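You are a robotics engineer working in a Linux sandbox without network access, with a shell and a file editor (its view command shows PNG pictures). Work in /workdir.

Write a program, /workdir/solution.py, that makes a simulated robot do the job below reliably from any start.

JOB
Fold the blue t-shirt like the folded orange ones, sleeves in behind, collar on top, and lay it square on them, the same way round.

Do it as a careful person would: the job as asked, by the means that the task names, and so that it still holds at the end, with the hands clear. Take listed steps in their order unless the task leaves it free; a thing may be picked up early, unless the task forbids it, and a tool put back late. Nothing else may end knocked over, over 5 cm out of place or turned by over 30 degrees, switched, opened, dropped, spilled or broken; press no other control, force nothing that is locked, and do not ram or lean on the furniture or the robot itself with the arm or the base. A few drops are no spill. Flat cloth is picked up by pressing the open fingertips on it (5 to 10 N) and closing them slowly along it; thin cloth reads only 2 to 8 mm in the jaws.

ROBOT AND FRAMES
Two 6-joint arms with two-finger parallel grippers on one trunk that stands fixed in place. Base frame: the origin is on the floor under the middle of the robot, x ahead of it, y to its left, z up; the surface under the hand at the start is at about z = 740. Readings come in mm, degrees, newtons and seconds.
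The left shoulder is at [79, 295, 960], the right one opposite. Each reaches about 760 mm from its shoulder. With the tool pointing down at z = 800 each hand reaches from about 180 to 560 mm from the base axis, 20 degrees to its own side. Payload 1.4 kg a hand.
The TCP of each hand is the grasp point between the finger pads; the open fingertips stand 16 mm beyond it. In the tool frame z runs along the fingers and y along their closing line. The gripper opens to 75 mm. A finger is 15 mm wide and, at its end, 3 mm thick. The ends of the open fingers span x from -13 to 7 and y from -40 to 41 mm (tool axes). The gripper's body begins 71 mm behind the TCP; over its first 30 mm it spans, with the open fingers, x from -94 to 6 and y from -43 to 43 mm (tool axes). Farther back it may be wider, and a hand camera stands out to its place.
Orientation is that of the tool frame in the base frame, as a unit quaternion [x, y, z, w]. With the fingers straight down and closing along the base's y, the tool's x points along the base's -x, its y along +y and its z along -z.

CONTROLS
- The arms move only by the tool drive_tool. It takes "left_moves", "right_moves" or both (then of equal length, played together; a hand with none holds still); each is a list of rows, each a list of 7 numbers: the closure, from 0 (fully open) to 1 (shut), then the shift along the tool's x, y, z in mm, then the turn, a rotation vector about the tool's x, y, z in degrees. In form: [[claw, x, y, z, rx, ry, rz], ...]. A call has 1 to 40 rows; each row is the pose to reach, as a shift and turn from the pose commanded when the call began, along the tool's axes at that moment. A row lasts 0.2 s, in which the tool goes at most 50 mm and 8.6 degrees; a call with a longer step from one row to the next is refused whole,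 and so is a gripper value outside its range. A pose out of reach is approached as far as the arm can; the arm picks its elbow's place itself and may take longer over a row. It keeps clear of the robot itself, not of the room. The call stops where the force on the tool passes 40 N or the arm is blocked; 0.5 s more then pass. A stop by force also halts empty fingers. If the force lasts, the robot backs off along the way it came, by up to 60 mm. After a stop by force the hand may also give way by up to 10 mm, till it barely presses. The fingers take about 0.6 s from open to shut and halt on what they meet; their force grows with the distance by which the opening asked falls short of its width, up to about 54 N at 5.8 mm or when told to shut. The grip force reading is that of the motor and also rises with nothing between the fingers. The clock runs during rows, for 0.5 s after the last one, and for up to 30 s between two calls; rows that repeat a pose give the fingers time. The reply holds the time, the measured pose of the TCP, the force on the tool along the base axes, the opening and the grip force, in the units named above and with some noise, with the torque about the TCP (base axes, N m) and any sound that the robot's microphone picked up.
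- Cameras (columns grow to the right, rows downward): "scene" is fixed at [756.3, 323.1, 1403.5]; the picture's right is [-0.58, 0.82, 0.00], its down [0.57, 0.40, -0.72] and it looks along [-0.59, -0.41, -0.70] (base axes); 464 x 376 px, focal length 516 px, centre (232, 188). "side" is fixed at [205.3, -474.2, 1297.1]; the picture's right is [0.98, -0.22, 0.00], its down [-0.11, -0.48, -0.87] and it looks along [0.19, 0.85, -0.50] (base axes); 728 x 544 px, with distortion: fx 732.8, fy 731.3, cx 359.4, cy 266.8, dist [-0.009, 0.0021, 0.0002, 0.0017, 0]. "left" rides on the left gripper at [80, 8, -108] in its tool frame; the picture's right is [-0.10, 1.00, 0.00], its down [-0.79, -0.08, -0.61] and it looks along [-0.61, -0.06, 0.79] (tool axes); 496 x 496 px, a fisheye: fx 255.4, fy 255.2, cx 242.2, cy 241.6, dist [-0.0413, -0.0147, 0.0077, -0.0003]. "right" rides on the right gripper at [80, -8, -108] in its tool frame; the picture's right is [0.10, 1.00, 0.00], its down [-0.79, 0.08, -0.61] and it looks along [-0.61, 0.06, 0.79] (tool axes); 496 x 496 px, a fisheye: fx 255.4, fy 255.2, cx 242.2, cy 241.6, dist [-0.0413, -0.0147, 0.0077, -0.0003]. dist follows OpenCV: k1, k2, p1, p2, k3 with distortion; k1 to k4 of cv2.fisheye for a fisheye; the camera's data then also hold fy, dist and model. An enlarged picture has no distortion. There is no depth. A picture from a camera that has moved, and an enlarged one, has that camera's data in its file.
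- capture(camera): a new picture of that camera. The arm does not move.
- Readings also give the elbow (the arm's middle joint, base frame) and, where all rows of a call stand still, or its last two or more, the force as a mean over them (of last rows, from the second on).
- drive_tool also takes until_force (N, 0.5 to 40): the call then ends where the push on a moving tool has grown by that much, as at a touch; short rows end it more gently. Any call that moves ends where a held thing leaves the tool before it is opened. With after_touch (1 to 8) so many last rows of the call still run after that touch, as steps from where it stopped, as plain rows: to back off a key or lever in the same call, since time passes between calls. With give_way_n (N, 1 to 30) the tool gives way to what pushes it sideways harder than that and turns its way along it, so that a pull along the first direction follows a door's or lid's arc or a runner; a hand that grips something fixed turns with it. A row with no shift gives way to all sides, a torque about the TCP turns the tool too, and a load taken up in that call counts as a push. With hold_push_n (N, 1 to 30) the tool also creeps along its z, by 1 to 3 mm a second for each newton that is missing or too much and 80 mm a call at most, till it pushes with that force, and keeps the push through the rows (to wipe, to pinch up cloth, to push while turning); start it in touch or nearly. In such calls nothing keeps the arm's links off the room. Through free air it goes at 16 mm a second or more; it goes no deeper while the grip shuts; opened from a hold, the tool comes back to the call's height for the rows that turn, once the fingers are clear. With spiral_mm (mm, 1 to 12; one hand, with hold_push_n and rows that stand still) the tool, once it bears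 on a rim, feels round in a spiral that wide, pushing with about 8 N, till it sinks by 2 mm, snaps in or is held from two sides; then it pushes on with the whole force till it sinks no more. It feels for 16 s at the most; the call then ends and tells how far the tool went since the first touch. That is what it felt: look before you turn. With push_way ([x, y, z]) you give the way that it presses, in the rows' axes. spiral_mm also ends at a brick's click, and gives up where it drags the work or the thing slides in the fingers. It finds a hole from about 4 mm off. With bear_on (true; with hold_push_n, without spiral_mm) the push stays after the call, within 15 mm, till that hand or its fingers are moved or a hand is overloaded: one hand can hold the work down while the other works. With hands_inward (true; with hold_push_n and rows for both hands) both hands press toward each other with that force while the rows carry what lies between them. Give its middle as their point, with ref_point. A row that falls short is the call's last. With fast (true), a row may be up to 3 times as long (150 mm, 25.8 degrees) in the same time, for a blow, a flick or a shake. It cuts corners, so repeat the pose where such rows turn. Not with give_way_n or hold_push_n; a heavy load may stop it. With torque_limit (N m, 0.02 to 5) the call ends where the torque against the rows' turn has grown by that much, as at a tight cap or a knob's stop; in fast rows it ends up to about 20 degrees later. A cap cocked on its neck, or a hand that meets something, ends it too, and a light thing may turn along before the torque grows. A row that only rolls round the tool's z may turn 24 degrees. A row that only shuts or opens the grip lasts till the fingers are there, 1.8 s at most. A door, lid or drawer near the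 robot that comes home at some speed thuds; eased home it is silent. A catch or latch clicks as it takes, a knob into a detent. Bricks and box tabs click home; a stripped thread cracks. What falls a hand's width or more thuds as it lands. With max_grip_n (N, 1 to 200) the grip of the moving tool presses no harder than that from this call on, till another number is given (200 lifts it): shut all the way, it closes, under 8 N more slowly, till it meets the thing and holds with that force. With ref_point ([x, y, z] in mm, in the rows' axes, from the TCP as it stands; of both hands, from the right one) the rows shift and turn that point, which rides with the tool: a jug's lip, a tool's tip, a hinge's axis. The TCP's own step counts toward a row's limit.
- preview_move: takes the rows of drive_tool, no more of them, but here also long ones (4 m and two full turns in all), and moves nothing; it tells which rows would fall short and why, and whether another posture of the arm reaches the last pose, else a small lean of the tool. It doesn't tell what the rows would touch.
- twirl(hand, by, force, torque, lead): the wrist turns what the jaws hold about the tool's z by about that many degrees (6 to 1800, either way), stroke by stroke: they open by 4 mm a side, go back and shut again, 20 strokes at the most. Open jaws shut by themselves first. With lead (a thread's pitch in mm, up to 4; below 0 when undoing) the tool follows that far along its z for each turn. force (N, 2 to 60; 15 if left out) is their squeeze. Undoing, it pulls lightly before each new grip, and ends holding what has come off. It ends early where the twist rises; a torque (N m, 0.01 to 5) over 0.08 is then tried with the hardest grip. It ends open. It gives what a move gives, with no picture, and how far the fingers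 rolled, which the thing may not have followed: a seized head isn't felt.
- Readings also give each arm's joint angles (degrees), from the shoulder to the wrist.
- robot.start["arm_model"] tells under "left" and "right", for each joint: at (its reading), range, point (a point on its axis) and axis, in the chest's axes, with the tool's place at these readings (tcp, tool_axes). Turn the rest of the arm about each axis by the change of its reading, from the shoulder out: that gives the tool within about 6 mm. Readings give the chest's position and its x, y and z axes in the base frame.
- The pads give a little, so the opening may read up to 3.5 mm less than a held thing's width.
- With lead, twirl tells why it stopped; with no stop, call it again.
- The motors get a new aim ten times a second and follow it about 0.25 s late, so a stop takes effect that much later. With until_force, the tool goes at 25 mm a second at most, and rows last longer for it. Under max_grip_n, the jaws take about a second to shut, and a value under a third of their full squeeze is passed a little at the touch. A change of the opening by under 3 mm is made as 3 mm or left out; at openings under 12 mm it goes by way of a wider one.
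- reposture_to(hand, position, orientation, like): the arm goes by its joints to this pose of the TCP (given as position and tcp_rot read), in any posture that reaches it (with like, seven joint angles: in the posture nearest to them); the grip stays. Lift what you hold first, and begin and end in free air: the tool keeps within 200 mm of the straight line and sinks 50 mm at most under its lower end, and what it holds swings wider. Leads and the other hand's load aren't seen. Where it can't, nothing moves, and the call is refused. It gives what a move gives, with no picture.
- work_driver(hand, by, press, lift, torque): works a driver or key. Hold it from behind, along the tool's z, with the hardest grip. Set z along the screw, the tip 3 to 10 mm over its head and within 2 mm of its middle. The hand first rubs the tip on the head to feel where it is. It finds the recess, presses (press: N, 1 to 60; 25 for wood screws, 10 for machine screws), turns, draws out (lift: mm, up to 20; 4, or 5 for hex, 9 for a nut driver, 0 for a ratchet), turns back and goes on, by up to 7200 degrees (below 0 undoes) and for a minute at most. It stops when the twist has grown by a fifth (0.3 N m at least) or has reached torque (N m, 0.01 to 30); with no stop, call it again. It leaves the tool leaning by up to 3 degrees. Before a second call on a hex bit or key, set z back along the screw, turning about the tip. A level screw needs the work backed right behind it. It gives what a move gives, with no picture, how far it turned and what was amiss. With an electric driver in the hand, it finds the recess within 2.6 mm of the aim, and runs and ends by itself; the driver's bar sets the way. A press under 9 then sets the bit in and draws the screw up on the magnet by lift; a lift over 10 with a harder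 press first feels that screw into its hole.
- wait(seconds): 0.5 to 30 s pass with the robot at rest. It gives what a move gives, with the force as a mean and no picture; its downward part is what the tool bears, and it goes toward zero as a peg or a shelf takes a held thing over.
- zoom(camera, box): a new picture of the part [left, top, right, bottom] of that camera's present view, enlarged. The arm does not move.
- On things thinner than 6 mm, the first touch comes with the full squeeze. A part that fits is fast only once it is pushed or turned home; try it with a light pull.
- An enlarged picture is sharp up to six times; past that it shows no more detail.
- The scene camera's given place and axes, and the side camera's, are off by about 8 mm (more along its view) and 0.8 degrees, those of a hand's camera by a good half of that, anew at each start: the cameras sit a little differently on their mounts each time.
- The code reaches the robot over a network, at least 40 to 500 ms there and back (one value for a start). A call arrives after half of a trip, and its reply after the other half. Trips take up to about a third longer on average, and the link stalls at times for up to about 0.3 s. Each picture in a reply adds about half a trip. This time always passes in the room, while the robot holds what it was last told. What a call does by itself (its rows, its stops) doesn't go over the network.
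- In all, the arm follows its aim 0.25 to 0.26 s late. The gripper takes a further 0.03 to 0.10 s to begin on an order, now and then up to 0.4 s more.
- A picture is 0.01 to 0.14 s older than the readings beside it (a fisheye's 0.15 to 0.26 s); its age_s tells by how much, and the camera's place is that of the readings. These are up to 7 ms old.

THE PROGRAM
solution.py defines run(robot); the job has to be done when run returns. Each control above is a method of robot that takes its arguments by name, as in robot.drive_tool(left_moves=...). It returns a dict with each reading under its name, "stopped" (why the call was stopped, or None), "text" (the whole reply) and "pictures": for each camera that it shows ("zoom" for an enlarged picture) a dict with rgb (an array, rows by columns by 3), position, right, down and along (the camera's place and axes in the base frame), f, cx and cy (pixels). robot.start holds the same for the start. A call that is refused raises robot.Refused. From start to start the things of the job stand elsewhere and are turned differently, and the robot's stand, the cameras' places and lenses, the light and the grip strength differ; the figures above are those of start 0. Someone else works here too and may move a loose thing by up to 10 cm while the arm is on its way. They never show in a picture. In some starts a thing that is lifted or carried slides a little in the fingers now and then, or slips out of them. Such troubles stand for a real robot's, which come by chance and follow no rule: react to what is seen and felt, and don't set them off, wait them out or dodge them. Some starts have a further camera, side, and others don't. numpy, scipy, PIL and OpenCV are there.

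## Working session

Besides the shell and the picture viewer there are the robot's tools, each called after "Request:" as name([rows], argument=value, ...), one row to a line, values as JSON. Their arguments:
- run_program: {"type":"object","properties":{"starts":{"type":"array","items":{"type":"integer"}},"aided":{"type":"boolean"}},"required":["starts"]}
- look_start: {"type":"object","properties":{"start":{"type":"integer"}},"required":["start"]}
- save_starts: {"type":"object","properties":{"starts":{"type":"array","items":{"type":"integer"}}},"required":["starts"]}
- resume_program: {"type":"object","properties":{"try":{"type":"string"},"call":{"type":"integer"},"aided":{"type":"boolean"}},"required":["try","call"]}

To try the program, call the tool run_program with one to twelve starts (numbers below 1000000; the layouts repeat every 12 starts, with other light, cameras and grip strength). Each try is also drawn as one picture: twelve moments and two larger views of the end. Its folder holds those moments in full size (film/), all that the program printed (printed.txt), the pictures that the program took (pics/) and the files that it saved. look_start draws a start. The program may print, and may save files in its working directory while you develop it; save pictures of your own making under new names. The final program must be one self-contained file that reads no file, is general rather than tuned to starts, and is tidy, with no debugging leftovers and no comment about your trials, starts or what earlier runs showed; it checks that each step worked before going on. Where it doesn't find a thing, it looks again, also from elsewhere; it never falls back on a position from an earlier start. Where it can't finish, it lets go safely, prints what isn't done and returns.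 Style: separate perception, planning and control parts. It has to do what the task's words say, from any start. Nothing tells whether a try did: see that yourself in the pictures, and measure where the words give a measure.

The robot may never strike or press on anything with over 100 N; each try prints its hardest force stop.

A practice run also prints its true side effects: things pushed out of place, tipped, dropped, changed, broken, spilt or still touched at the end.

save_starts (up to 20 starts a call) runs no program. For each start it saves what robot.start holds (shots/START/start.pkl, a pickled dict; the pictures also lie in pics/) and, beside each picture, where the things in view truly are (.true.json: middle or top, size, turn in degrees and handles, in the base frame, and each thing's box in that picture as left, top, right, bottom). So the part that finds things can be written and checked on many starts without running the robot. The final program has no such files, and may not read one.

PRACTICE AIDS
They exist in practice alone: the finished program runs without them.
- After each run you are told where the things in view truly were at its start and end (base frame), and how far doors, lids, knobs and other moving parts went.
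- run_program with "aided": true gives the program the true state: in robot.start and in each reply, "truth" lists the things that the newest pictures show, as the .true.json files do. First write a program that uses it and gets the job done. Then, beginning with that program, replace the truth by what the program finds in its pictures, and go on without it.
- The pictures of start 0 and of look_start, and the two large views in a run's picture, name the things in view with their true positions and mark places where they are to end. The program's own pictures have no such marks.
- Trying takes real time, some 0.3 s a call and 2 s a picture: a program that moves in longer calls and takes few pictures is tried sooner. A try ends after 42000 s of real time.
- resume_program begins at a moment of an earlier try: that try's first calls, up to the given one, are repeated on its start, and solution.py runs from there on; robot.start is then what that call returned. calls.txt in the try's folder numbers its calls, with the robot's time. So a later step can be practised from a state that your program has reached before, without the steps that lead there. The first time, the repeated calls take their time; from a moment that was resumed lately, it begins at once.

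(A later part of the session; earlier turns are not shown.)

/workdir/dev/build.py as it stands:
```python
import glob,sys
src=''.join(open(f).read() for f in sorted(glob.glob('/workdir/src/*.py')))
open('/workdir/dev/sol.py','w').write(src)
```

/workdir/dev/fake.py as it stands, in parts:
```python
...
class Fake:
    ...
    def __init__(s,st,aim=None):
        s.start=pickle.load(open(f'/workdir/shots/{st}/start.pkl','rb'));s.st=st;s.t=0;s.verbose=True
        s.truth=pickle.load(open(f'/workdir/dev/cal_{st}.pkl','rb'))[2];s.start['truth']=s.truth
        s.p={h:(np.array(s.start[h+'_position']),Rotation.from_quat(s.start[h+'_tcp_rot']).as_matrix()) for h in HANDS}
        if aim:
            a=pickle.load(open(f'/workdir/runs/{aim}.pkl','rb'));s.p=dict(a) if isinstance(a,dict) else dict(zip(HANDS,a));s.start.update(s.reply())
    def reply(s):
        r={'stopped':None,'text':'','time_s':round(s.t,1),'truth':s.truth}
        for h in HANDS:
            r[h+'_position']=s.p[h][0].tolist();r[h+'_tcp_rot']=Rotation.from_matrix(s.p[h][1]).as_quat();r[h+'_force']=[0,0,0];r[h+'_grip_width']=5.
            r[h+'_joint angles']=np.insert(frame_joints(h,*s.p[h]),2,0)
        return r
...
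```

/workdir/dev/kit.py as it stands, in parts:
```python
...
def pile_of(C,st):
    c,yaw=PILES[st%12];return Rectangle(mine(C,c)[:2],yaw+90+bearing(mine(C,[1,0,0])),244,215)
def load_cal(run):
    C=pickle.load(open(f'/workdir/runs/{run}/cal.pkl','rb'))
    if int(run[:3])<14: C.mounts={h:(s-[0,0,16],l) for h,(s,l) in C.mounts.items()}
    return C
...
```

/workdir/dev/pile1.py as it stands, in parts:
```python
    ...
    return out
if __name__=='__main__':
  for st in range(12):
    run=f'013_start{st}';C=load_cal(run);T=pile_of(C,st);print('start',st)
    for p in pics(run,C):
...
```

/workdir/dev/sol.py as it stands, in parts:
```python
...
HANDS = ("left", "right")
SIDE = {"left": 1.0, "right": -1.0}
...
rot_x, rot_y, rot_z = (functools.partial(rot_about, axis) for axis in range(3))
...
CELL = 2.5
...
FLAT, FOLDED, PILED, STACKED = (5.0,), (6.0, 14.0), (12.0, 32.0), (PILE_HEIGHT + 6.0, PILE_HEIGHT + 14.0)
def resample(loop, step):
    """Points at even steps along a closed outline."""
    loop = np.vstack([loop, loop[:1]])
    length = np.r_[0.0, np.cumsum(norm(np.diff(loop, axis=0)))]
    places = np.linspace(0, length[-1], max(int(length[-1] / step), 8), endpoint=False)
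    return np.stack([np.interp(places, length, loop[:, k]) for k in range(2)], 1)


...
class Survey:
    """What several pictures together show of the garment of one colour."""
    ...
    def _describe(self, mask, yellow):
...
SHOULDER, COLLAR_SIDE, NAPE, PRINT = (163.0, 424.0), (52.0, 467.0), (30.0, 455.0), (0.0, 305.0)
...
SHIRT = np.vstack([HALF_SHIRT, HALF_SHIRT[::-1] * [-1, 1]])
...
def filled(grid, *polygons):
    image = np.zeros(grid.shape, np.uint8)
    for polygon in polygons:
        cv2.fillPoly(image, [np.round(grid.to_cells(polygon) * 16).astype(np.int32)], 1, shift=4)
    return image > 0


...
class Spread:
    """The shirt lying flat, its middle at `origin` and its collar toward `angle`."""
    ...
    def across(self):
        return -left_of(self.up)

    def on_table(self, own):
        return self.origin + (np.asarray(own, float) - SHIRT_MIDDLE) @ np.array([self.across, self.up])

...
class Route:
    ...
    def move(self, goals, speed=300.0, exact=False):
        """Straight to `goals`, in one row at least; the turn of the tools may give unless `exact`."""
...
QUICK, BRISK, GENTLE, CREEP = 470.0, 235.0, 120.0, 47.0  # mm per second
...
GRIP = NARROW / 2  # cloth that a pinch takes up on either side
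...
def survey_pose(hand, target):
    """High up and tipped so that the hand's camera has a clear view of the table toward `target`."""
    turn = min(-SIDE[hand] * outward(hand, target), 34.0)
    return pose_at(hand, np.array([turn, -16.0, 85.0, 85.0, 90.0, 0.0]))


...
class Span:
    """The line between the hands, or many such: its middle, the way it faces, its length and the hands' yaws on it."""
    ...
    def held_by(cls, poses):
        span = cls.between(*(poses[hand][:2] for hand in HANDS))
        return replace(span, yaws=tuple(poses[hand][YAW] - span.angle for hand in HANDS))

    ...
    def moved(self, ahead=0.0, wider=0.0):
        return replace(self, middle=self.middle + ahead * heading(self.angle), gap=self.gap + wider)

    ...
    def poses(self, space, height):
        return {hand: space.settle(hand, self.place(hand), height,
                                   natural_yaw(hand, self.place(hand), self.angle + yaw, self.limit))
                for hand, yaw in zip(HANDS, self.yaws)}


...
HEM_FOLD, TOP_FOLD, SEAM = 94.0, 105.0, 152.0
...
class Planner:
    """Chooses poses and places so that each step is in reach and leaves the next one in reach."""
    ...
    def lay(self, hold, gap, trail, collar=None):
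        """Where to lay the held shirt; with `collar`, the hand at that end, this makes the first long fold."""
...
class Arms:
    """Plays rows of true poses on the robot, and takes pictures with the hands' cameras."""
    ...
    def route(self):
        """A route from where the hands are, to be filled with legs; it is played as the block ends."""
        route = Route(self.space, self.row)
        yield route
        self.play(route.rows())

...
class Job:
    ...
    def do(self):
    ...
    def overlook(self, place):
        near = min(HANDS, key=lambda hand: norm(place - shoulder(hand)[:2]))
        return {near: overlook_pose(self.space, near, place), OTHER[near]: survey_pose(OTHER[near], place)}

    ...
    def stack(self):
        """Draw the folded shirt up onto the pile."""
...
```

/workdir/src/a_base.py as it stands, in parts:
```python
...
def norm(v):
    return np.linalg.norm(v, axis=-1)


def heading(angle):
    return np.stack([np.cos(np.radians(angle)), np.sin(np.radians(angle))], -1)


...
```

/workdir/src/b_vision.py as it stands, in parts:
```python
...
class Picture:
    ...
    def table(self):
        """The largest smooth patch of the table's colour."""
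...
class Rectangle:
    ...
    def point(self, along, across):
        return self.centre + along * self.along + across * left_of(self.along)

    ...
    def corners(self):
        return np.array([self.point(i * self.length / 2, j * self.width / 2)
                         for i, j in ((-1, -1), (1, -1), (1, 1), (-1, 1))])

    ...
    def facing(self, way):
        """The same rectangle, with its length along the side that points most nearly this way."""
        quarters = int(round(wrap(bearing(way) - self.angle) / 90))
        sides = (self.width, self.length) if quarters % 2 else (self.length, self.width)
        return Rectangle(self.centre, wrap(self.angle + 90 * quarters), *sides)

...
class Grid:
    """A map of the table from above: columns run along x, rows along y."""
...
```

```bash
cd /workdir; wc -l src/*.py
cat > dev/dry.py <<'E'
"""planner dry run: the cloth is a polygon that does what it should"""
import sys;sys.path.insert(0,'/workdir/dev')
from fake import *
def synth2(P,printed=None):
    S=Survey.__new__(Survey);S.grid=g=Grid(P.mean(0)-450,P.mean(0)+450,CELL);S.cut_off=False
    S._describe(filled(g,P),norm(g.points-printed)<47 if printed is not None else np.zeros(g.shape,bool));return S
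def clip(P,side,hem,top):
    P=resample(P,5.);lim=hem+(top-hem)*P[:,1]/447;P[:,0]=side*np.minimum(side*P[:,0],lim);return P
class Dry(Job):
    def __init__(s,st,collar,face):
        s.fake=Fake(st%8);s.fake.verbose=False;C=load_cal(f'013_start{st}')
        if st==8: C.table=replace(C.table.facing(heading(45)),length=1300.);C.table.centre=C.table.point(-(1300-load_cal('013_start8').table.facing(heading(45)).length)/2,0)
        s.calibration=C;s.arms=Arms(s.fake,C);s.space=s.arms.space;s.space.pile=replace(pile_of(C,st),length=234,width=205);s.planner=Planner(s.space);s.laid=None;s.kinds=[];s.shapes=[];s.marks=[]
        s.fake.reply0=s.fake.reply;s.fake.reply=lambda:{**s.fake.reply0(),**{h+'_grip_width':5. if s.closed[h] else 60. for h in HANDS}};s.closed={h:False for h in HANDS}
        d=s.fake.drive_tool
        def drive(**kw):
            for h in HANDS: s.closed[h]=kw[h+'_moves'][-1][0]>.95
            return d(**kw)
        s.fake.drive_tool=drive
        H=s.planner.home;print(' home',H.span.middle,H.span.angle,H.travel,round(H.cost,1));s.whereabouts=H.span.middle
        s.sp=Spread(H.span.moved(150).middle,H.span.angle+90*collar);s.face=face;s.own=clip(SHIRT,1 if s.sp.across@heading(H.span.angle)<0 else -1,150,150)
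        P=s.planner;sp=P.spreading
        def spreading(lie,holds,start):
            r=sp(lie,holds,start);s.last=r;h,poses,lay,col=r;s.marks+=[p[:2] for p in poses.values()]
            print('  ',h.kind,round(h.cost,1),'rank',[id(x) for x in holds].index(id(h)),'lay',lay.span.middle,lay.span.angle,lay.travel,round(lay.cost,1),col,[p[3:5] for p in poses.values()]);return r
        P.spreading=spreading;pl=P.packet_lay
        def packet_lay(*a): s.pl=r=pl(*a);print('   packet',r.span.middle,r.span.angle,r.travel,round(r.cost,1),np.array(r.span.yaws));return r
        P.packet_lay=packet_lay
    def get_bearings(s): pass
    def look_at_pile(s,p): s.go(s.overlook(p))
    def go(s,poses):
        with s.arms.route() as r: r.move(poses,QUICK)
    def look_at_shirt(s,heights=FLAT):
        s.go(s.overlook(s.whereabouts) if heights==STACKED else {h:survey_pose(h,s.whereabouts) for h in HANDS});P=s.sp.on_table(s.own);s.shapes.append(P)
        return synth2(P,s.sp.on_table(PRINT) if s.face else None)
    def pull_taut(s,span,h): return span.gap+10
    def spread(s,survey=None):
        if survey: print('   REJECTED');raise SystemExit
        r=super().spread();h,poses,lay,col=s.last
        own=s.sp.own(h.spots);side=np.sign(own[0,0]);top='left' if norm(poses['left'][:2]-h.spots[1])<1 else 'right'
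        ang=lay.span.angle+90*SIDE[top];back=np.sign(lay.travel)*heading(lay.span.angle);was=np.sign(h.body@heading(Span.held_by(poses).angle))
        if was!=np.sign(lay.travel): s.face=not s.face
        sp=Spread(np.zeros(2),ang);side=-np.sign(sp.across@back)
        s.sp=Spread(lay.span.middle-25*back-sp.on_table((side*abs(own[:,0]).mean(),own[:,1].mean())),ang);s.own=clip(SHIRT,side,*(abs(own[:,0])));s.side=side
        return r
    def tuck(s):
        r=super().tuck();s.own=clip(s.own,-s.side,HEM_FOLD,TOP_FOLD);print('   tucked');return r
    def pinch(s,poses,*a):
        s.marks+=[p[:2] for p in poses.values()];print('      pinch',*[np.round(p[[0,1,3,4]]) for p in poses.values()]);super().pinch(poses,*a)
    def halve(s):
        r=super().halve()
        if r==s.stack:
            s.own=s.own.copy();s.own[:,1]=np.maximum(s.own[:,1],226);sp=Spread(np.zeros(2),s.pl.span.angle);s.sp=Spread(s.pl.span.moved(-GRIP).middle-sp.on_table((0,226)),sp.angle)
        return r
    def tow(s,t):
        super().tow(t);(a,_,w0),(b,_,w1)=t.stops[0],t.stops[-1];R=rot_z(w1-w0)[:2,:2];s.sp=Spread(b+R@(s.sp.origin-a),s.sp.angle+w1-w0)
        print('   tow',t.hand,a,round(w0),'->',b,round(w1),'pile',round(s.space.pile.angle));s.marks+=[p for p,_,_ in t.stops]
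    def set_down(s): print('   SET DOWN');traceback.print_exc(limit=-3);raise SystemExit
def picture(J,name):
    im=np.full((400,500,3),255,np.uint8);T=lambda P:np.stack([250-np.asarray(P)[...,1]/3.6,330-np.asarray(P)[...,0]/3.6],-1).astype(np.int32)
    cv2.polylines(im,[T(J.calibration.table.corners()),T(np.array([[163,437],[163,-437],[-100,-437],[-100,437]]))],True,(0,0,0));cv2.fillPoly(im,[T(J.space.pile.corners())],(80,160,255))
    for k,P in enumerate(J.shapes): cv2.polylines(im,[T(P)],True,[(200,200,200),(255,0,0),(0,160,0),(0,0,255),(200,0,200),(200,160,0),(0,120,200),(0,0,0)][k%8],1)
    for p in J.marks: cv2.circle(im,tuple(T(p).tolist()),2,(0,0,0),-1)
    cv2.putText(im,name,(5,390),0,.6,(0,0,0),1);return im
if __name__=='__main__':
    ims=[]
    for a in sys.argv[2:]:
        st,collar,face=a.split(',');print('LAYOUT',a);t=time.time();J=Dry(int(st),int(collar),int(face))
        try: J.do()
        except SystemExit: pass
        print('  time',round(time.time()-t),'sim',round(J.fake.t));ims.append(picture(J,a))
    while len(ims)%3: ims.append(ims[0]*0)
    cv2.imwrite(sys.argv[1],np.vstack([np.hstack(ims[i:i+3]) for i in range(0,len(ims),3)]))
E
python3 dev/build.py; python3 dev/dry.py /tmp/a.png 3,1,1 3,-1,0 4,1,1 2>&1 | tail -60
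```

```text
  175 src/a_base.py
  290 src/b_vision.py
  104 src/c_survey.py
  107 src/c_tshirt.py
  255 src/d_plan.py
  163 src/e_legs.py
  332 src/f_steps.py
   97 src/g_control.py
  237 src/h_job.py
 1760 total
Traceback (most recent call last):
  File "/workdir/dev/sol.py", line 1483, in route
    self.play(route.rows())
              ~~~~~~~~~~^^
  File "/workdir/dev/sol.py", line 921, in rows
    raise Unreachable("the arms have no room for this move")
sol.Unreachable: the arms have no room for this move
LAYOUT 3,1,1
 home [320. 100.] -5.0 350.0 4.4
   fold 0.0 rank 0 lay [540.  20.] -5.0 -337.25 1.6 left [array([-116.3,    0. ]), array([83.7, 10. ])]
      pinch [ 592.  264. -116.    0.] [ 547. -143.   84.   10.]
      pinch [407. 238.  85.   0.] [ 383. -172.   85.    0.]
   tucked
   packet [400.   0.] -5.0 238.5 2.0 [-90. -90.]
      pinch [379.  37.  -5.  35.] [550.  22.  -5.  30.]
      pinch [481. -84.  -5.   0.]
   tow right [481.1 -84.1] -95 -> [ 427.5 -418.2] -95 pile -5
  time 14 sim 60
LAYOUT 3,-1,0
 home [320. 100.] -5.0 350.0 4.4
   fold 0.0 rank 0 lay [300.  40.] 0.0 362.25 0.0 None [array([-103.7,    0. ]), array([86.3, 20. ])]
      pinch [ 586.  299. -104.    0.] [ 560. -107.   86.   20.]
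   fold 0.0 rank 0 lay [540. 160.] -5.0 -362.25 1.1 right [array([91.4,  0. ]), array([91.4,  0. ])]
      pinch [474. 242.  91.   0.] [ 484. -164.   91.    0.]
      pinch [417. 376.  85.   0.] [371. -32.  85.   0.]
   tucked
   packet [440. 180.] -30.0 238.5 2.1 [90. 90.]
      pinch [550. 157.  -5.  15.] [380. 172.  -5.  35.]
halve: the arms have no room for this move
   SET DOWN
  time 14 sim 48
LAYOUT 4,1,1
 home [ 320. -280.] 10.0 350.0 6.9
   fold 0.0 rank 0 lay [ 540. -300.] 15.0 -362.25 5.1 left [array([-81.3,  35. ]), array([-71.3,  30. ])]
      pinch [541. -51. -81.  35.] [ 603. -454.  -71.   30.]
      pinch [ 341. -140.  -75.   15.] [ 457. -533.  -75.    0.]
   tucked
      pinch [ 413. -120.   15.   30.]
   tow left [ 412.6 -119.9] 105 -> [412.4  30.1] 99 pile -69
   packet [ 380. -280.] 0.0 238.5 2.8 [260. 280.]
      pinch [ 361. -186.   -1.   35.] [ 530. -158.   19.   10.]
      pinch [ 468. -357.    0.    0.]
   tow right [ 468.  -357.1] -90 -> [  55.2 -610.8] -157 pile -69
  time 14 sim 71
```

```bash
cd /workdir; ls; ls src dev runs | head -120; wc -l src/*.py
```

```text
dev
pics
runs
shots
solution.py
src
start0
dev:
__pycache__
build.py
cal_0.pkl
cal_1.pkl
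cal_2.pkl
cal_3.pkl
cal_4.pkl
cal_5.pkl
cal_6.pkl
cal_7.pkl
cal_edges.pkl
dbg.py
dry.py
dry8.py
dry9.py
exp8.py
exp9.py
fake.py
fit2.py
keep.pkl
keepfit.pkl
kit.py
lib0.py
mkstates.py
mont.py
old
pile1.py
rows.py
sheet.py
sheet_left.png
sheet_right.png
sheet_scene.png
sheet_side.png
sol.py
states.pkl
states.py

runs:
002_start1
003_start0
004_start0
004_start1
004_start10
004_start11
004_start2
004_start3
004_start4
004_start5
004_start6
004_start7
004_start8
004_start9
005_start0
005_start1
005_start10
005_start11
005_start2
005_start3
005_start7
005_start9
006_start0
006_start1
006_start10
006_start11
006_start12
006_start13
006_start14
006_start2
006_start3
006_start6
006_start7
006_start9
007_start9
008_start12
009_start0
009_start1
009_start10
009_start11
009_start12
009_start13
009_start14
009_start2
009_start3
009_start6
009_start7
009_start9
010_start3
011_start3
012_start3
013_start0
013_start1
013_start10
013_start11
013_start2
013_start3
013_start4
013_start5
013_start6
013_start7
013_start8
013_start9
014_start3
015_start3
016_start3

src:
a_base.py
b_vision.py
c_survey.py
c_tshirt.py
d_plan.py
e_legs.py
f_steps.py
g_control.py
h_job.py
  175 src/a_base.py
  290 src/b_vision.py
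  104 src/c_survey.py
  107 src/c_tshirt.py
  255 src/d_plan.py
  163 src/e_legs.py
  332 src/f_steps.py
   97 src/g_control.py
  237 src/h_job.py
 1760 total
```

```bash
cd /workdir; cat src/a_base.py src/b_vision.py
```

```text
"""Fold the blue t-shirt like the orange ones and lay it square on their pile."""
import contextlib
import functools
import itertools
from dataclasses import dataclass, replace

import cv2
import numpy as np
from scipy import ndimage, sparse
from scipy.optimize import least_squares
from scipy.sparse.linalg import spsolve
from scipy.spatial.transform import Rotation

# Lengths are in mm and angles in degrees, in the base frame, unless said otherwise.
HANDS = ("left", "right")
SIDE = {"left": 1.0, "right": -1.0}
OTHER = {"left": "right", "right": "left"}
TABLE_Z = 740.0


class Failure(Exception):
    """A step of the job could not be done."""


# ======================================================================================
# Geometry and the arm's kinematics
# ======================================================================================

def unit(v):
    v = np.asarray(v, float)
    return v / np.maximum(np.linalg.norm(v, axis=-1, keepdims=True), 1e-9)


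def norm(v):
    return np.linalg.norm(v, axis=-1)


def heading(angle):
    return np.stack([np.cos(np.radians(angle)), np.sin(np.radians(angle))], -1)


def bearing(v):
    v = np.asarray(v)
    return np.degrees(np.arctan2(v[..., 1], v[..., 0]))


def wrap(angle, period=360.0):
    return (angle + period / 2) % period - period / 2


def left_of(v):
    return np.stack([-v[..., 1], v[..., 0]], -1)


def at_height(xy, height):
    """The points that lie `height` above the table at xy."""
    xy = np.asarray(xy, float)
    return np.stack(np.broadcast_arrays(xy[..., 0], xy[..., 1], TABLE_Z + height), -1)


def rot_about(axis, angle):
    i, j = (axis + 1) % 3, (axis + 2) % 3
    matrix = np.zeros(np.shape(angle) + (3, 3))
    matrix[..., axis, axis] = 1.0
    matrix[..., i, i] = matrix[..., j, j] = np.cos(np.radians(angle))
    matrix[..., j, i] = np.sin(np.radians(angle))
    matrix[..., i, j] = -matrix[..., j, i]
    return matrix


rot_x, rot_y, rot_z = (functools.partial(rot_about, axis) for axis in range(3))


def rot_vector(vector):
    return cv2.Rodrigues(np.radians(np.asarray(vector, float)))[0]


def turn_between(first, second):
    """Rotation vector from one orientation to another, in the axes of the first."""
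    return Rotation.from_matrix(first.T @ second).as_rotvec(degrees=True)


TOOL_DOWN = np.diag([-1.0, 1.0, -1.0])
FINGERTIP, OPENING = 16.0, 75.0
LINKS = np.array([[20.0, 0, 0], [0, 0, 264.0], [245.0, 0, 60.0], [0, 0, -74.0], [44.0, 0, 166.3 + FINGERTIP]])
JOINT_LOW = np.array([-148.0, -88.0, 33.0, -88.0, 2.0, -118.0])
JOINT_HIGH = np.array([173.0, 118.0, 175.0, 88.0, 178.0, 118.0])
JOINT_STIFFNESS = np.array([80.0, 80.0, 80.0, 10.0, 10.0, 10.0])  # N m per radian

# A hand's pose is six numbers: the fingertips' place, then `yaw`, `tilt` and `lean`. The fingers
# slope by `tilt` toward `yaw` and close across it; with no `lean` both tips are equally high.
YAW, TILT, LEAN = 3, 4, 5


def shoulder(hand):
    return np.array([60.0, 300.0 * SIDE[hand], 960.0])


def axes_of(pose):
    return rot_z(pose[..., YAW]) @ rot_x(pose[..., LEAN]) @ rot_y(-pose[..., TILT]) @ TOOL_DOWN


def outward(hand, places):
    return bearing(np.asarray(places)[..., :2] - shoulder(hand)[:2])


def natural_yaw(hand, place, yaw, limit=180.0):
    """The yaw, give or take full turns, that is nearest to the way the arm points, and at most `limit` off it."""
    return outward(hand, place) + np.clip(wrap(yaw - outward(hand, place)), -limit, limit)


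def pose_at(hand, q):
    tip, axes = tool_frame(hand, q)
    yaw, lean, tilt = Rotation.from_matrix(axes @ TOOL_DOWN).as_euler("ZXY", degrees=True)
    return np.r_[tip, natural_yaw(hand, tip, yaw), -tilt, lean]


def arm_chain(hand, q):
    """Places of shoulder, elbow, forearm end, wrist and fingertips, and the axes of the links that end there."""
    q = np.moveaxis(q, -1, 0)
    axes = [rot_z(-SIDE[hand] * q[0])]
    for angle in (q[1], q[2] - 90, q[3] - 90):
        axes.append(axes[-1] @ rot_y(angle))
    axes.append(axes[-1] @ rot_x(SIDE[hand] * (q[4] - 90)) @ rot_z(SIDE[hand] * q[5]) @ TOOL_DOWN)
    axes = np.stack(axes, -3)
    return shoulder(hand) + np.cumsum((axes @ LINKS[..., None])[..., 0], -2), axes


def tool_frame(hand, q):
    points, axes = arm_chain(hand, q)
    return points[..., -1, :], axes[..., -1, :, :]


def joints_for(hand, pose):
    """Joint angles that give these poses; where the arm is too short, its elbow is overstretched."""
    axes = axes_of(pose)
    wrist = pose[..., :3] - axes @ LINKS[4] - shoulder(hand)
    azimuth = bearing(wrist)
    m = rot_z(-azimuth) @ axes @ TOOL_DOWN
    pitch = np.arctan2(m[..., 0, 2], m[..., 2, 2])
    out = norm(wrist[..., :2]) - LINKS[0, 0] - LINKS[3, 2] * np.sin(pitch)
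    up = wrist[..., 2] - LINKS[3, 2] * np.cos(pitch)
    upper_arm, forearm = norm(LINKS[1:3])
    cosine = (out ** 2 + up ** 2 - upper_arm ** 2 - forearm ** 2) / (2 * upper_arm * forearm)
    bend = np.arccos(np.clip(cosine, -1, 0.99)) - np.clip(2 * (cosine - 0.99), 0, 1.5)
    lean = np.arctan2(out, up) - np.arctan2(forearm * np.sin(bend), upper_arm + forearm * np.cos(bend))
    elbow = bend + np.arctan2(LINKS[2, 2], LINKS[2, 0])
    swing, roll = -np.arcsin(np.clip(m[..., 1, 2], -1, 1)), np.arctan2(m[..., 1, 0], m[..., 1, 1])
    q = np.degrees(np.stack([-np.radians(azimuth), lean, elbow, pitch - lean - elbow, swing, roll], -1))
    return wrap(q * [SIDE[hand], 1, 1, 1, SIDE[hand], SIDE[hand]] + [0, 0, 0, 180, 90, 0])


def joint_margins(q):
    """How many degrees each joint keeps from its ends, and the elbow from being stretched."""
    return np.minimum(q - JOINT_LOW, JOINT_HIGH - q)


def bent_joints(hand, q, offsets):
    """Where the links stand when the motors read q: off by `offsets` and sagging a little."""
    points, _ = arm_chain(hand, q)
    out = (points - shoulder(hand))[:, :2] @ heading(-SIDE[hand] * q[0])
    wrist_load = out[3:].mean()
    sag = [0.0, 0.5e-3 * (out[1] + 2 * wrist_load - 3 * out[0]),
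           0.7e-3 * (wrist_load - out[1]), 2.0e-3 * (wrist_load - out[2]), 0.0, 0.0]
    return q + offsets + sag


def yielding(hand, q, push):
    """By how much the soft joints must be overdriven for the fingertips to push down with `push` (N)."""
    points, axes = arm_chain(hand, q)
    pitch = axes[..., 0, :, 1]
    turns = np.stack([0 * pitch, pitch, pitch, pitch, SIDE[hand] * axes[..., 3, :, 0],
                      -SIDE[hand] * axes[..., 4, :, 2]], -2)
    levers = points[..., 4:, :] - points[..., [0, 0, 1, 2, 3, 3], :]
    return np.degrees((np.cross(levers, [0, 0, -push]) * turns).sum(-1) / 1000.0 / JOINT_STIFFNESS)


# ======================================================================================
# Perception: cameras, colours and the calibration of the arms on the table's edges
# ======================================================================================

class Picture:
    """A picture of a hand's camera with its lens and the joint readings at which it was taken."""

    def __init__(self, hand, data, joints):
        self.hand, self.joints = hand, joints
        self.rgb = np.asarray(data["rgb"])
        self.centre = np.array([data["cx"], data["cy"]])
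        self.focal = np.array([data["f"], data.get("fy", data["f"])])
        self.fisheye = np.asarray(data["dist"]) if data.get("model") == "fisheye" else None
        self.position = self.axes = None
        self.colour = cv2.GaussianBlur(self.rgb.astype(np.float32), (0, 0), 0.8) + 2.0
        logs = np.log(self.colour)
        self.red_green = logs[..., 0] - logs[..., 1]
        self.green_blue = logs[..., 1] - logs[..., 2]
        self.brightness = self.colour.mean(2)

    def _stretch(self, angle):
        return 1 + sum(k * angle ** (2 * i + 2) for i, k in enumerate(self.fisheye))

    def camera_rays(self, pixels):
        xy = (np.asarray(pixels, float) + 0.5 - self.centre) / self.focal
        if self.fisheye is None:
            return unit(np.concatenate([xy, np.ones_like(xy[..., :1])], -1))
        radius = angle = norm(xy)[..., None]
        for _ in range(6):
            angle = radius / self._stretch(angle)
        return np.concatenate([unit(xy) * np.sin(angle), np.cos(angle)], -1)

    def rays(self, pixels):
        return self.camera_rays(pixels) @ self.axes.T

    def project(self, points):
        """Pixels of these points; far outside the picture for points behind the lens."""
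        local = (np.asarray(points, float) - self.position) @ self.axes
        angle = np.minimum(np.arctan2(norm(local[..., :2]), local[..., 2]), 1.4)[..., None]
        radius = np.tan(angle) if self.fisheye is None else angle * self._stretch(angle)
        return unit(local[..., :2]) * radius * self.focal + self.centre - 0.5

    def on_plane(self, pixels, z):
        rays = self.rays(pixels)
        reach = (z - self.position[2]) / np.minimum(rays[..., 2:], -1e-3)
        return (self.position + rays * reach)[..., :2]

    def box_around(self, points, margin=14):
        """The square part of the picture that shows these points."""
        pixels, size = self.project(points), min(self.rgb.shape[:2]) - 1
        low, high = pixels.min(0) - margin, pixels.max(0) + margin
        half = np.clip((high - low).max(), 90, size) / 2
        middle = np.clip((low + high) / 2, half, size - half)
        return [int(v) for v in (*(middle - half), *(middle + half))]

    def blue(self):
        return (self.red_green + self.green_blue < -0.42) & (self.red_green < -0.2)

    def orange(self):
        return (self.red_green > 0.55) & (self.brightness > 35)

    def yellow(self):
        return (self.green_blue > 0.75) & (self.red_green > -0.05) & (self.red_green < 0.45)

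    def to_blurred_edge(self, mask):
        """The mask, widened to where its colour has half faded into that around it."""
        inside, around = shrink(mask, 3), grow(mask, 9) & ~grow(mask, 5)
        if not inside.any() or not around.any():
            return mask
        tint = self.colour[..., 2] - self.colour[..., 0]
        own, other = np.median(tint[inside]), np.median(tint[around])
        return mask | (grow(mask, 4) & (abs(tint - own) < abs(tint - other)))

    def print_on(self, cloth):
        """The yellow and green print, where it borders on this cloth and lies within its bounds."""
        green = (self.red_green < -0.2) & (self.green_blue > 0.05) & (self.brightness > 35)
        labels, _ = ndimage.label(grow(shrink(self.yellow() | green, 1), 3))
        return np.isin(labels, labels[(labels > 0) & grow(shrink(cloth, 2), 4)]) & hulls(grow(shrink(cloth, 1), 3))

    def robot(self):
        grey = (abs(self.red_green) < 0.16) & (abs(self.green_blue) < 0.14)
        return (grey & (self.brightness < 105)) | (self.brightness < 16)

    def table(self):
        """The largest smooth patch of the table's colour."""
        beige = ((self.green_blue > 0.13) & (self.green_blue < 0.5) & (self.red_green > -0.08)
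                 & (self.red_green < 0.22) & (self.brightness > 85))
        core = largest_patch(shrink(beige, 4))
        if core.sum() < 1500:
            return np.zeros_like(core)
        logs = np.log(self.colour)
        slope = np.sqrt((cv2.Sobel(logs, -1, 1, 0) ** 2 + cv2.Sobel(logs, -1, 0, 1) ** 2).sum(2)) / 8
        alike = ((abs(self.red_green - np.median(self.red_green[core])) < 0.07)
                 & (abs(self.green_blue - np.median(self.green_blue[core])) < 0.11)
                 & (self.brightness > 0.6 * np.median(self.brightness[core])) & (slope < 0.035))
        return largest_patch(grow(shrink(alike, 2), 2))


def disc(radius):
    return cv2.getStructuringElement(cv2.MORPH_ELLIPSE, (2 * radius + 1, 2 * radius + 1))


def grow(mask, radius):
    return cv2.dilate(mask.astype(np.uint8), disc(radius)) > 0


def shrink(mask, radius):
    return cv2.erode(mask.astype(np.uint8), disc(radius)) > 0


def largest_patch(mask):
    count, labels, stats, _ = cv2.connectedComponentsWithStats(mask.astype(np.uint8), connectivity=4)
    if count < 2:
        return np.zeros(mask.shape, bool)
    return labels == 1 + np.argmax(stats[1:, cv2.CC_STAT_AREA])


def hulls(mask):
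    """The mask with each patch filled out to its convex hull."""
    image = mask.astype(np.uint8)
    for contour in cv2.findContours(image.copy(), cv2.RETR_EXTERNAL, cv2.CHAIN_APPROX_SIMPLE)[0]:
        cv2.fillConvexPoly(image, cv2.convexHull(contour), 1)
    return image > 0


def outer_contour(mask):
    """The longest outer contour of a mask as (column, row) pairs; empty if there is none."""
    contours, _ = cv2.findContours(mask.astype(np.uint8), cv2.RETR_EXTERNAL, cv2.CHAIN_APPROX_NONE)
    return max(contours, key=len)[:, 0].astype(float) if contours else np.zeros((0, 2))


def sample(image, pixels):
    """Values of an image at fractional (column, row) pixels, given as a two-dimensional array."""
    return cv2.remap(image.astype(np.float32), pixels.astype(np.float32), None, cv2.INTER_LINEAR)


def table_edge_rays(picture):
    """Rays, in the camera's axes, to the places where the table top meets the room."""
    outline = outer_contour(picture.table())
    if len(outline) < 50:
        return np.zeros((0, 3))
    outline = ndimage.gaussian_filter1d(outline, 3, axis=0, mode="wrap")
    outward = left_of(unit(np.roll(outline, -3, 0) - np.roll(outline, 3, 0)))[::5]
    steps = np.arange(-4, 8.01, 0.25)
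    probes = outline[::5, None] + outward[:, None] * steps[:, None]
    profile = sample(picture.colour, probes)
    change = norm(profile[:, 4:] - profile[:, :-4])
    best = change.argmax(1)
    edge = probes[np.arange(len(best)), best + 2]
    in_front = grow(shrink(picture.robot(), 1), 7) | grow(shrink(picture.blue() | picture.orange(), 2), 14)
    size = np.array(picture.rgb.shape[1::-1])
    good = ((change.max(1) > 5) & (best > 2) & (best < 40) & (sample(in_front, edge[None])[0] == 0)
            & (edge.min(1) > 6) & ((size - edge).min(1) > 7))
    return picture.camera_rays(edge[good])


@dataclass
class Rectangle:
    """A level rectangle, or many of one size: `length` runs along `angle`, `width` across it."""
    centre: np.ndarray
    angle: float
    length: float
    width: float

    @property
    def along(self):
        return heading(self.angle)

    def point(self, along, across):
        return self.centre + along * self.along + across * left_of(self.along)

    def local(self, points):
        offsets = np.asarray(points)[..., :2] - self.centre
        return np.stack([(offsets * axis).sum(-1) for axis in (self.along, left_of(self.along))], -1)

    def corners(self):
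        return np.array([self.point(i * self.length / 2, j * self.width / 2)
                         for i, j in ((-1, -1), (1, -1), (1, 1), (-1, 1))])

    def outside(self, points):
        """How far points lie outside the rectangle; negative inside."""
        over = abs(self.local(points)) - [self.length / 2, self.width / 2]
        return norm(np.maximum(over, 0)) + np.minimum(over.max(-1), 0)

    def pick(self, index):
        return replace(self, centre=self.centre[index], angle=self.angle[index])

    def facing(self, way):
        """The same rectangle, with its length along the side that points most nearly this way."""
        quarters = int(round(wrap(bearing(way) - self.angle) / 90))
        sides = (self.width, self.length) if quarters % 2 else (self.length, self.width)
        return Rectangle(self.centre, wrap(self.angle + 90 * quarters), *sides)

    @classmethod
    def around(cls, points):
        centre, (length, width), angle = cv2.minAreaRect(np.asarray(points, np.float32))
        return cls(np.array(centre, float), angle, length, width)


class Calibration:
    """Each arm's joint offsets and camera seat, fitted so that all pictures agree on the table."""

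    SPREAD = np.array([1.0, 0.5, 0.5, 2.5, 2.5, 2.5, 2.5, 2.5, 2.5, 0.35, 0.35, 0.35])

    def __init__(self, start):
        self.errors = {hand: np.zeros(12) for hand in HANDS}
        self.table = None
        self.sightings = []
        self.mounts = {}
        for hand in HANDS:
            data = start["pictures"][hand]
            axes = Rotation.from_quat(start[hand + "_tcp_rot"]).as_matrix()
            lens = Rotation.from_matrix(np.stack([data["right"], data["down"], data["along"]], 1))
            seat = axes.T @ (data["position"] - np.array(start[hand + "_position"])) - [0, 0, FINGERTIP]
            self.mounts[hand] = seat, axes.T @ lens.as_matrix()

    def true_pose(self, hand, readings):
        return pose_at(hand, bent_joints(hand, readings, self.errors[hand][:6]))

    def readings_for(self, hand, joints):
        """The motor readings at which the links truly stand at these joint angles."""
        return 2 * joints - bent_joints(hand, joints, self.errors[hand][:6])

    def camera_pose(self, hand, readings, errors=None):
        errors = self.errors[hand] if errors is None else errors
        position, axes = tool_frame(hand, bent_joints(hand, readings, errors[:6]))
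        seat, lens = self.mounts[hand]
        return position + axes @ (seat + errors[6:9]), axes @ lens @ rot_vector(errors[9:])

    def locate(self, picture):
        picture.position, picture.axes = self.camera_pose(picture.hand, picture.joints)
        return picture

    def fit(self, pictures):
        """Fit anew with these pictures added; returns the share of edge points that agree."""
        self.sightings += [(p.hand, p.joints, table_edge_rays(p)) for p in pictures]
        table = self.table or self._rough_table(pictures)
        spread = np.tile(self.SPREAD, 2)
        x = np.r_[table.centre, table.angle, table.length, table.width, *self.errors.values()]
        for tolerance in (1.0,) if self.table else (20.0, 6.0, 2.0, 1.0):
            def residuals(x):
                miss = self._misses(x) / tolerance
                return np.r_[0.4 * np.sign(miss) * np.sqrt(np.log1p(miss ** 2)), x[5:] / spread]
            x = least_squares(residuals, x, x_scale=np.r_[10, 10, 1, 10, 10, spread], max_nfev=10).x
        self.table = Rectangle(x[:2], *x[2:5])
        self.errors = {"left": x[5:17], "right": x[17:]}
        return np.mean(abs(self._misses(x)) < 2.0)

    def _rough_table(self, pictures):
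        grid = Grid((-900, -1400), (1500, 1400), 10.0)
        votes = sum(grid.warp(self.locate(p), p.table(), TABLE_Z) for p in pictures)
        outline = outer_contour(largest_patch(shrink(votes > 1.5, 2)))
        if len(outline) < 50:
            raise Failure("the table was not found")
        return Rectangle.around(grid.to_world(outline))

    def _misses(self, x):
        """By how many pixels each edge point misses the table's outline under the guess x."""
        corners = np.c_[Rectangle(x[:2], *x[2:5]).corners(), np.full(4, TABLE_Z)]
        misses = []
        for hand, joints, rays in self.sightings:
            position, axes = self.camera_pose(hand, joints, x[5:17] if hand == "left" else x[17:])
            towards = corners - position
            normals = unit(np.cross(np.roll(towards, -1, 0), towards))
            misses.append(255.0 * (rays @ (normals @ axes).T).min(1))
        return np.concatenate(misses)


class Grid:
    """A map of the table from above: columns run along x, rows along y."""

    def __init__(self, low, high, cell):
        self.low, self.cell = np.array(low, float), cell
        columns, rows = np.ceil((np.array(high) - self.low) / cell).astype(int)
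        self.shape = (rows, columns)
        self.points = self.to_world(np.stack(np.meshgrid(np.arange(columns), np.arange(rows)), -1))

    def to_world(self, cells):
        return self.low + self.cell * np.asarray(cells, float)

    def to_cells(self, points):
        return (np.asarray(points, float) - self.low) / self.cell

    def pixels(self, picture, z):
        return picture.project(np.dstack([self.points, np.full(self.shape, z)]))

    def warp(self, picture, image, z):
        return sample(image, self.pixels(picture, z))
```

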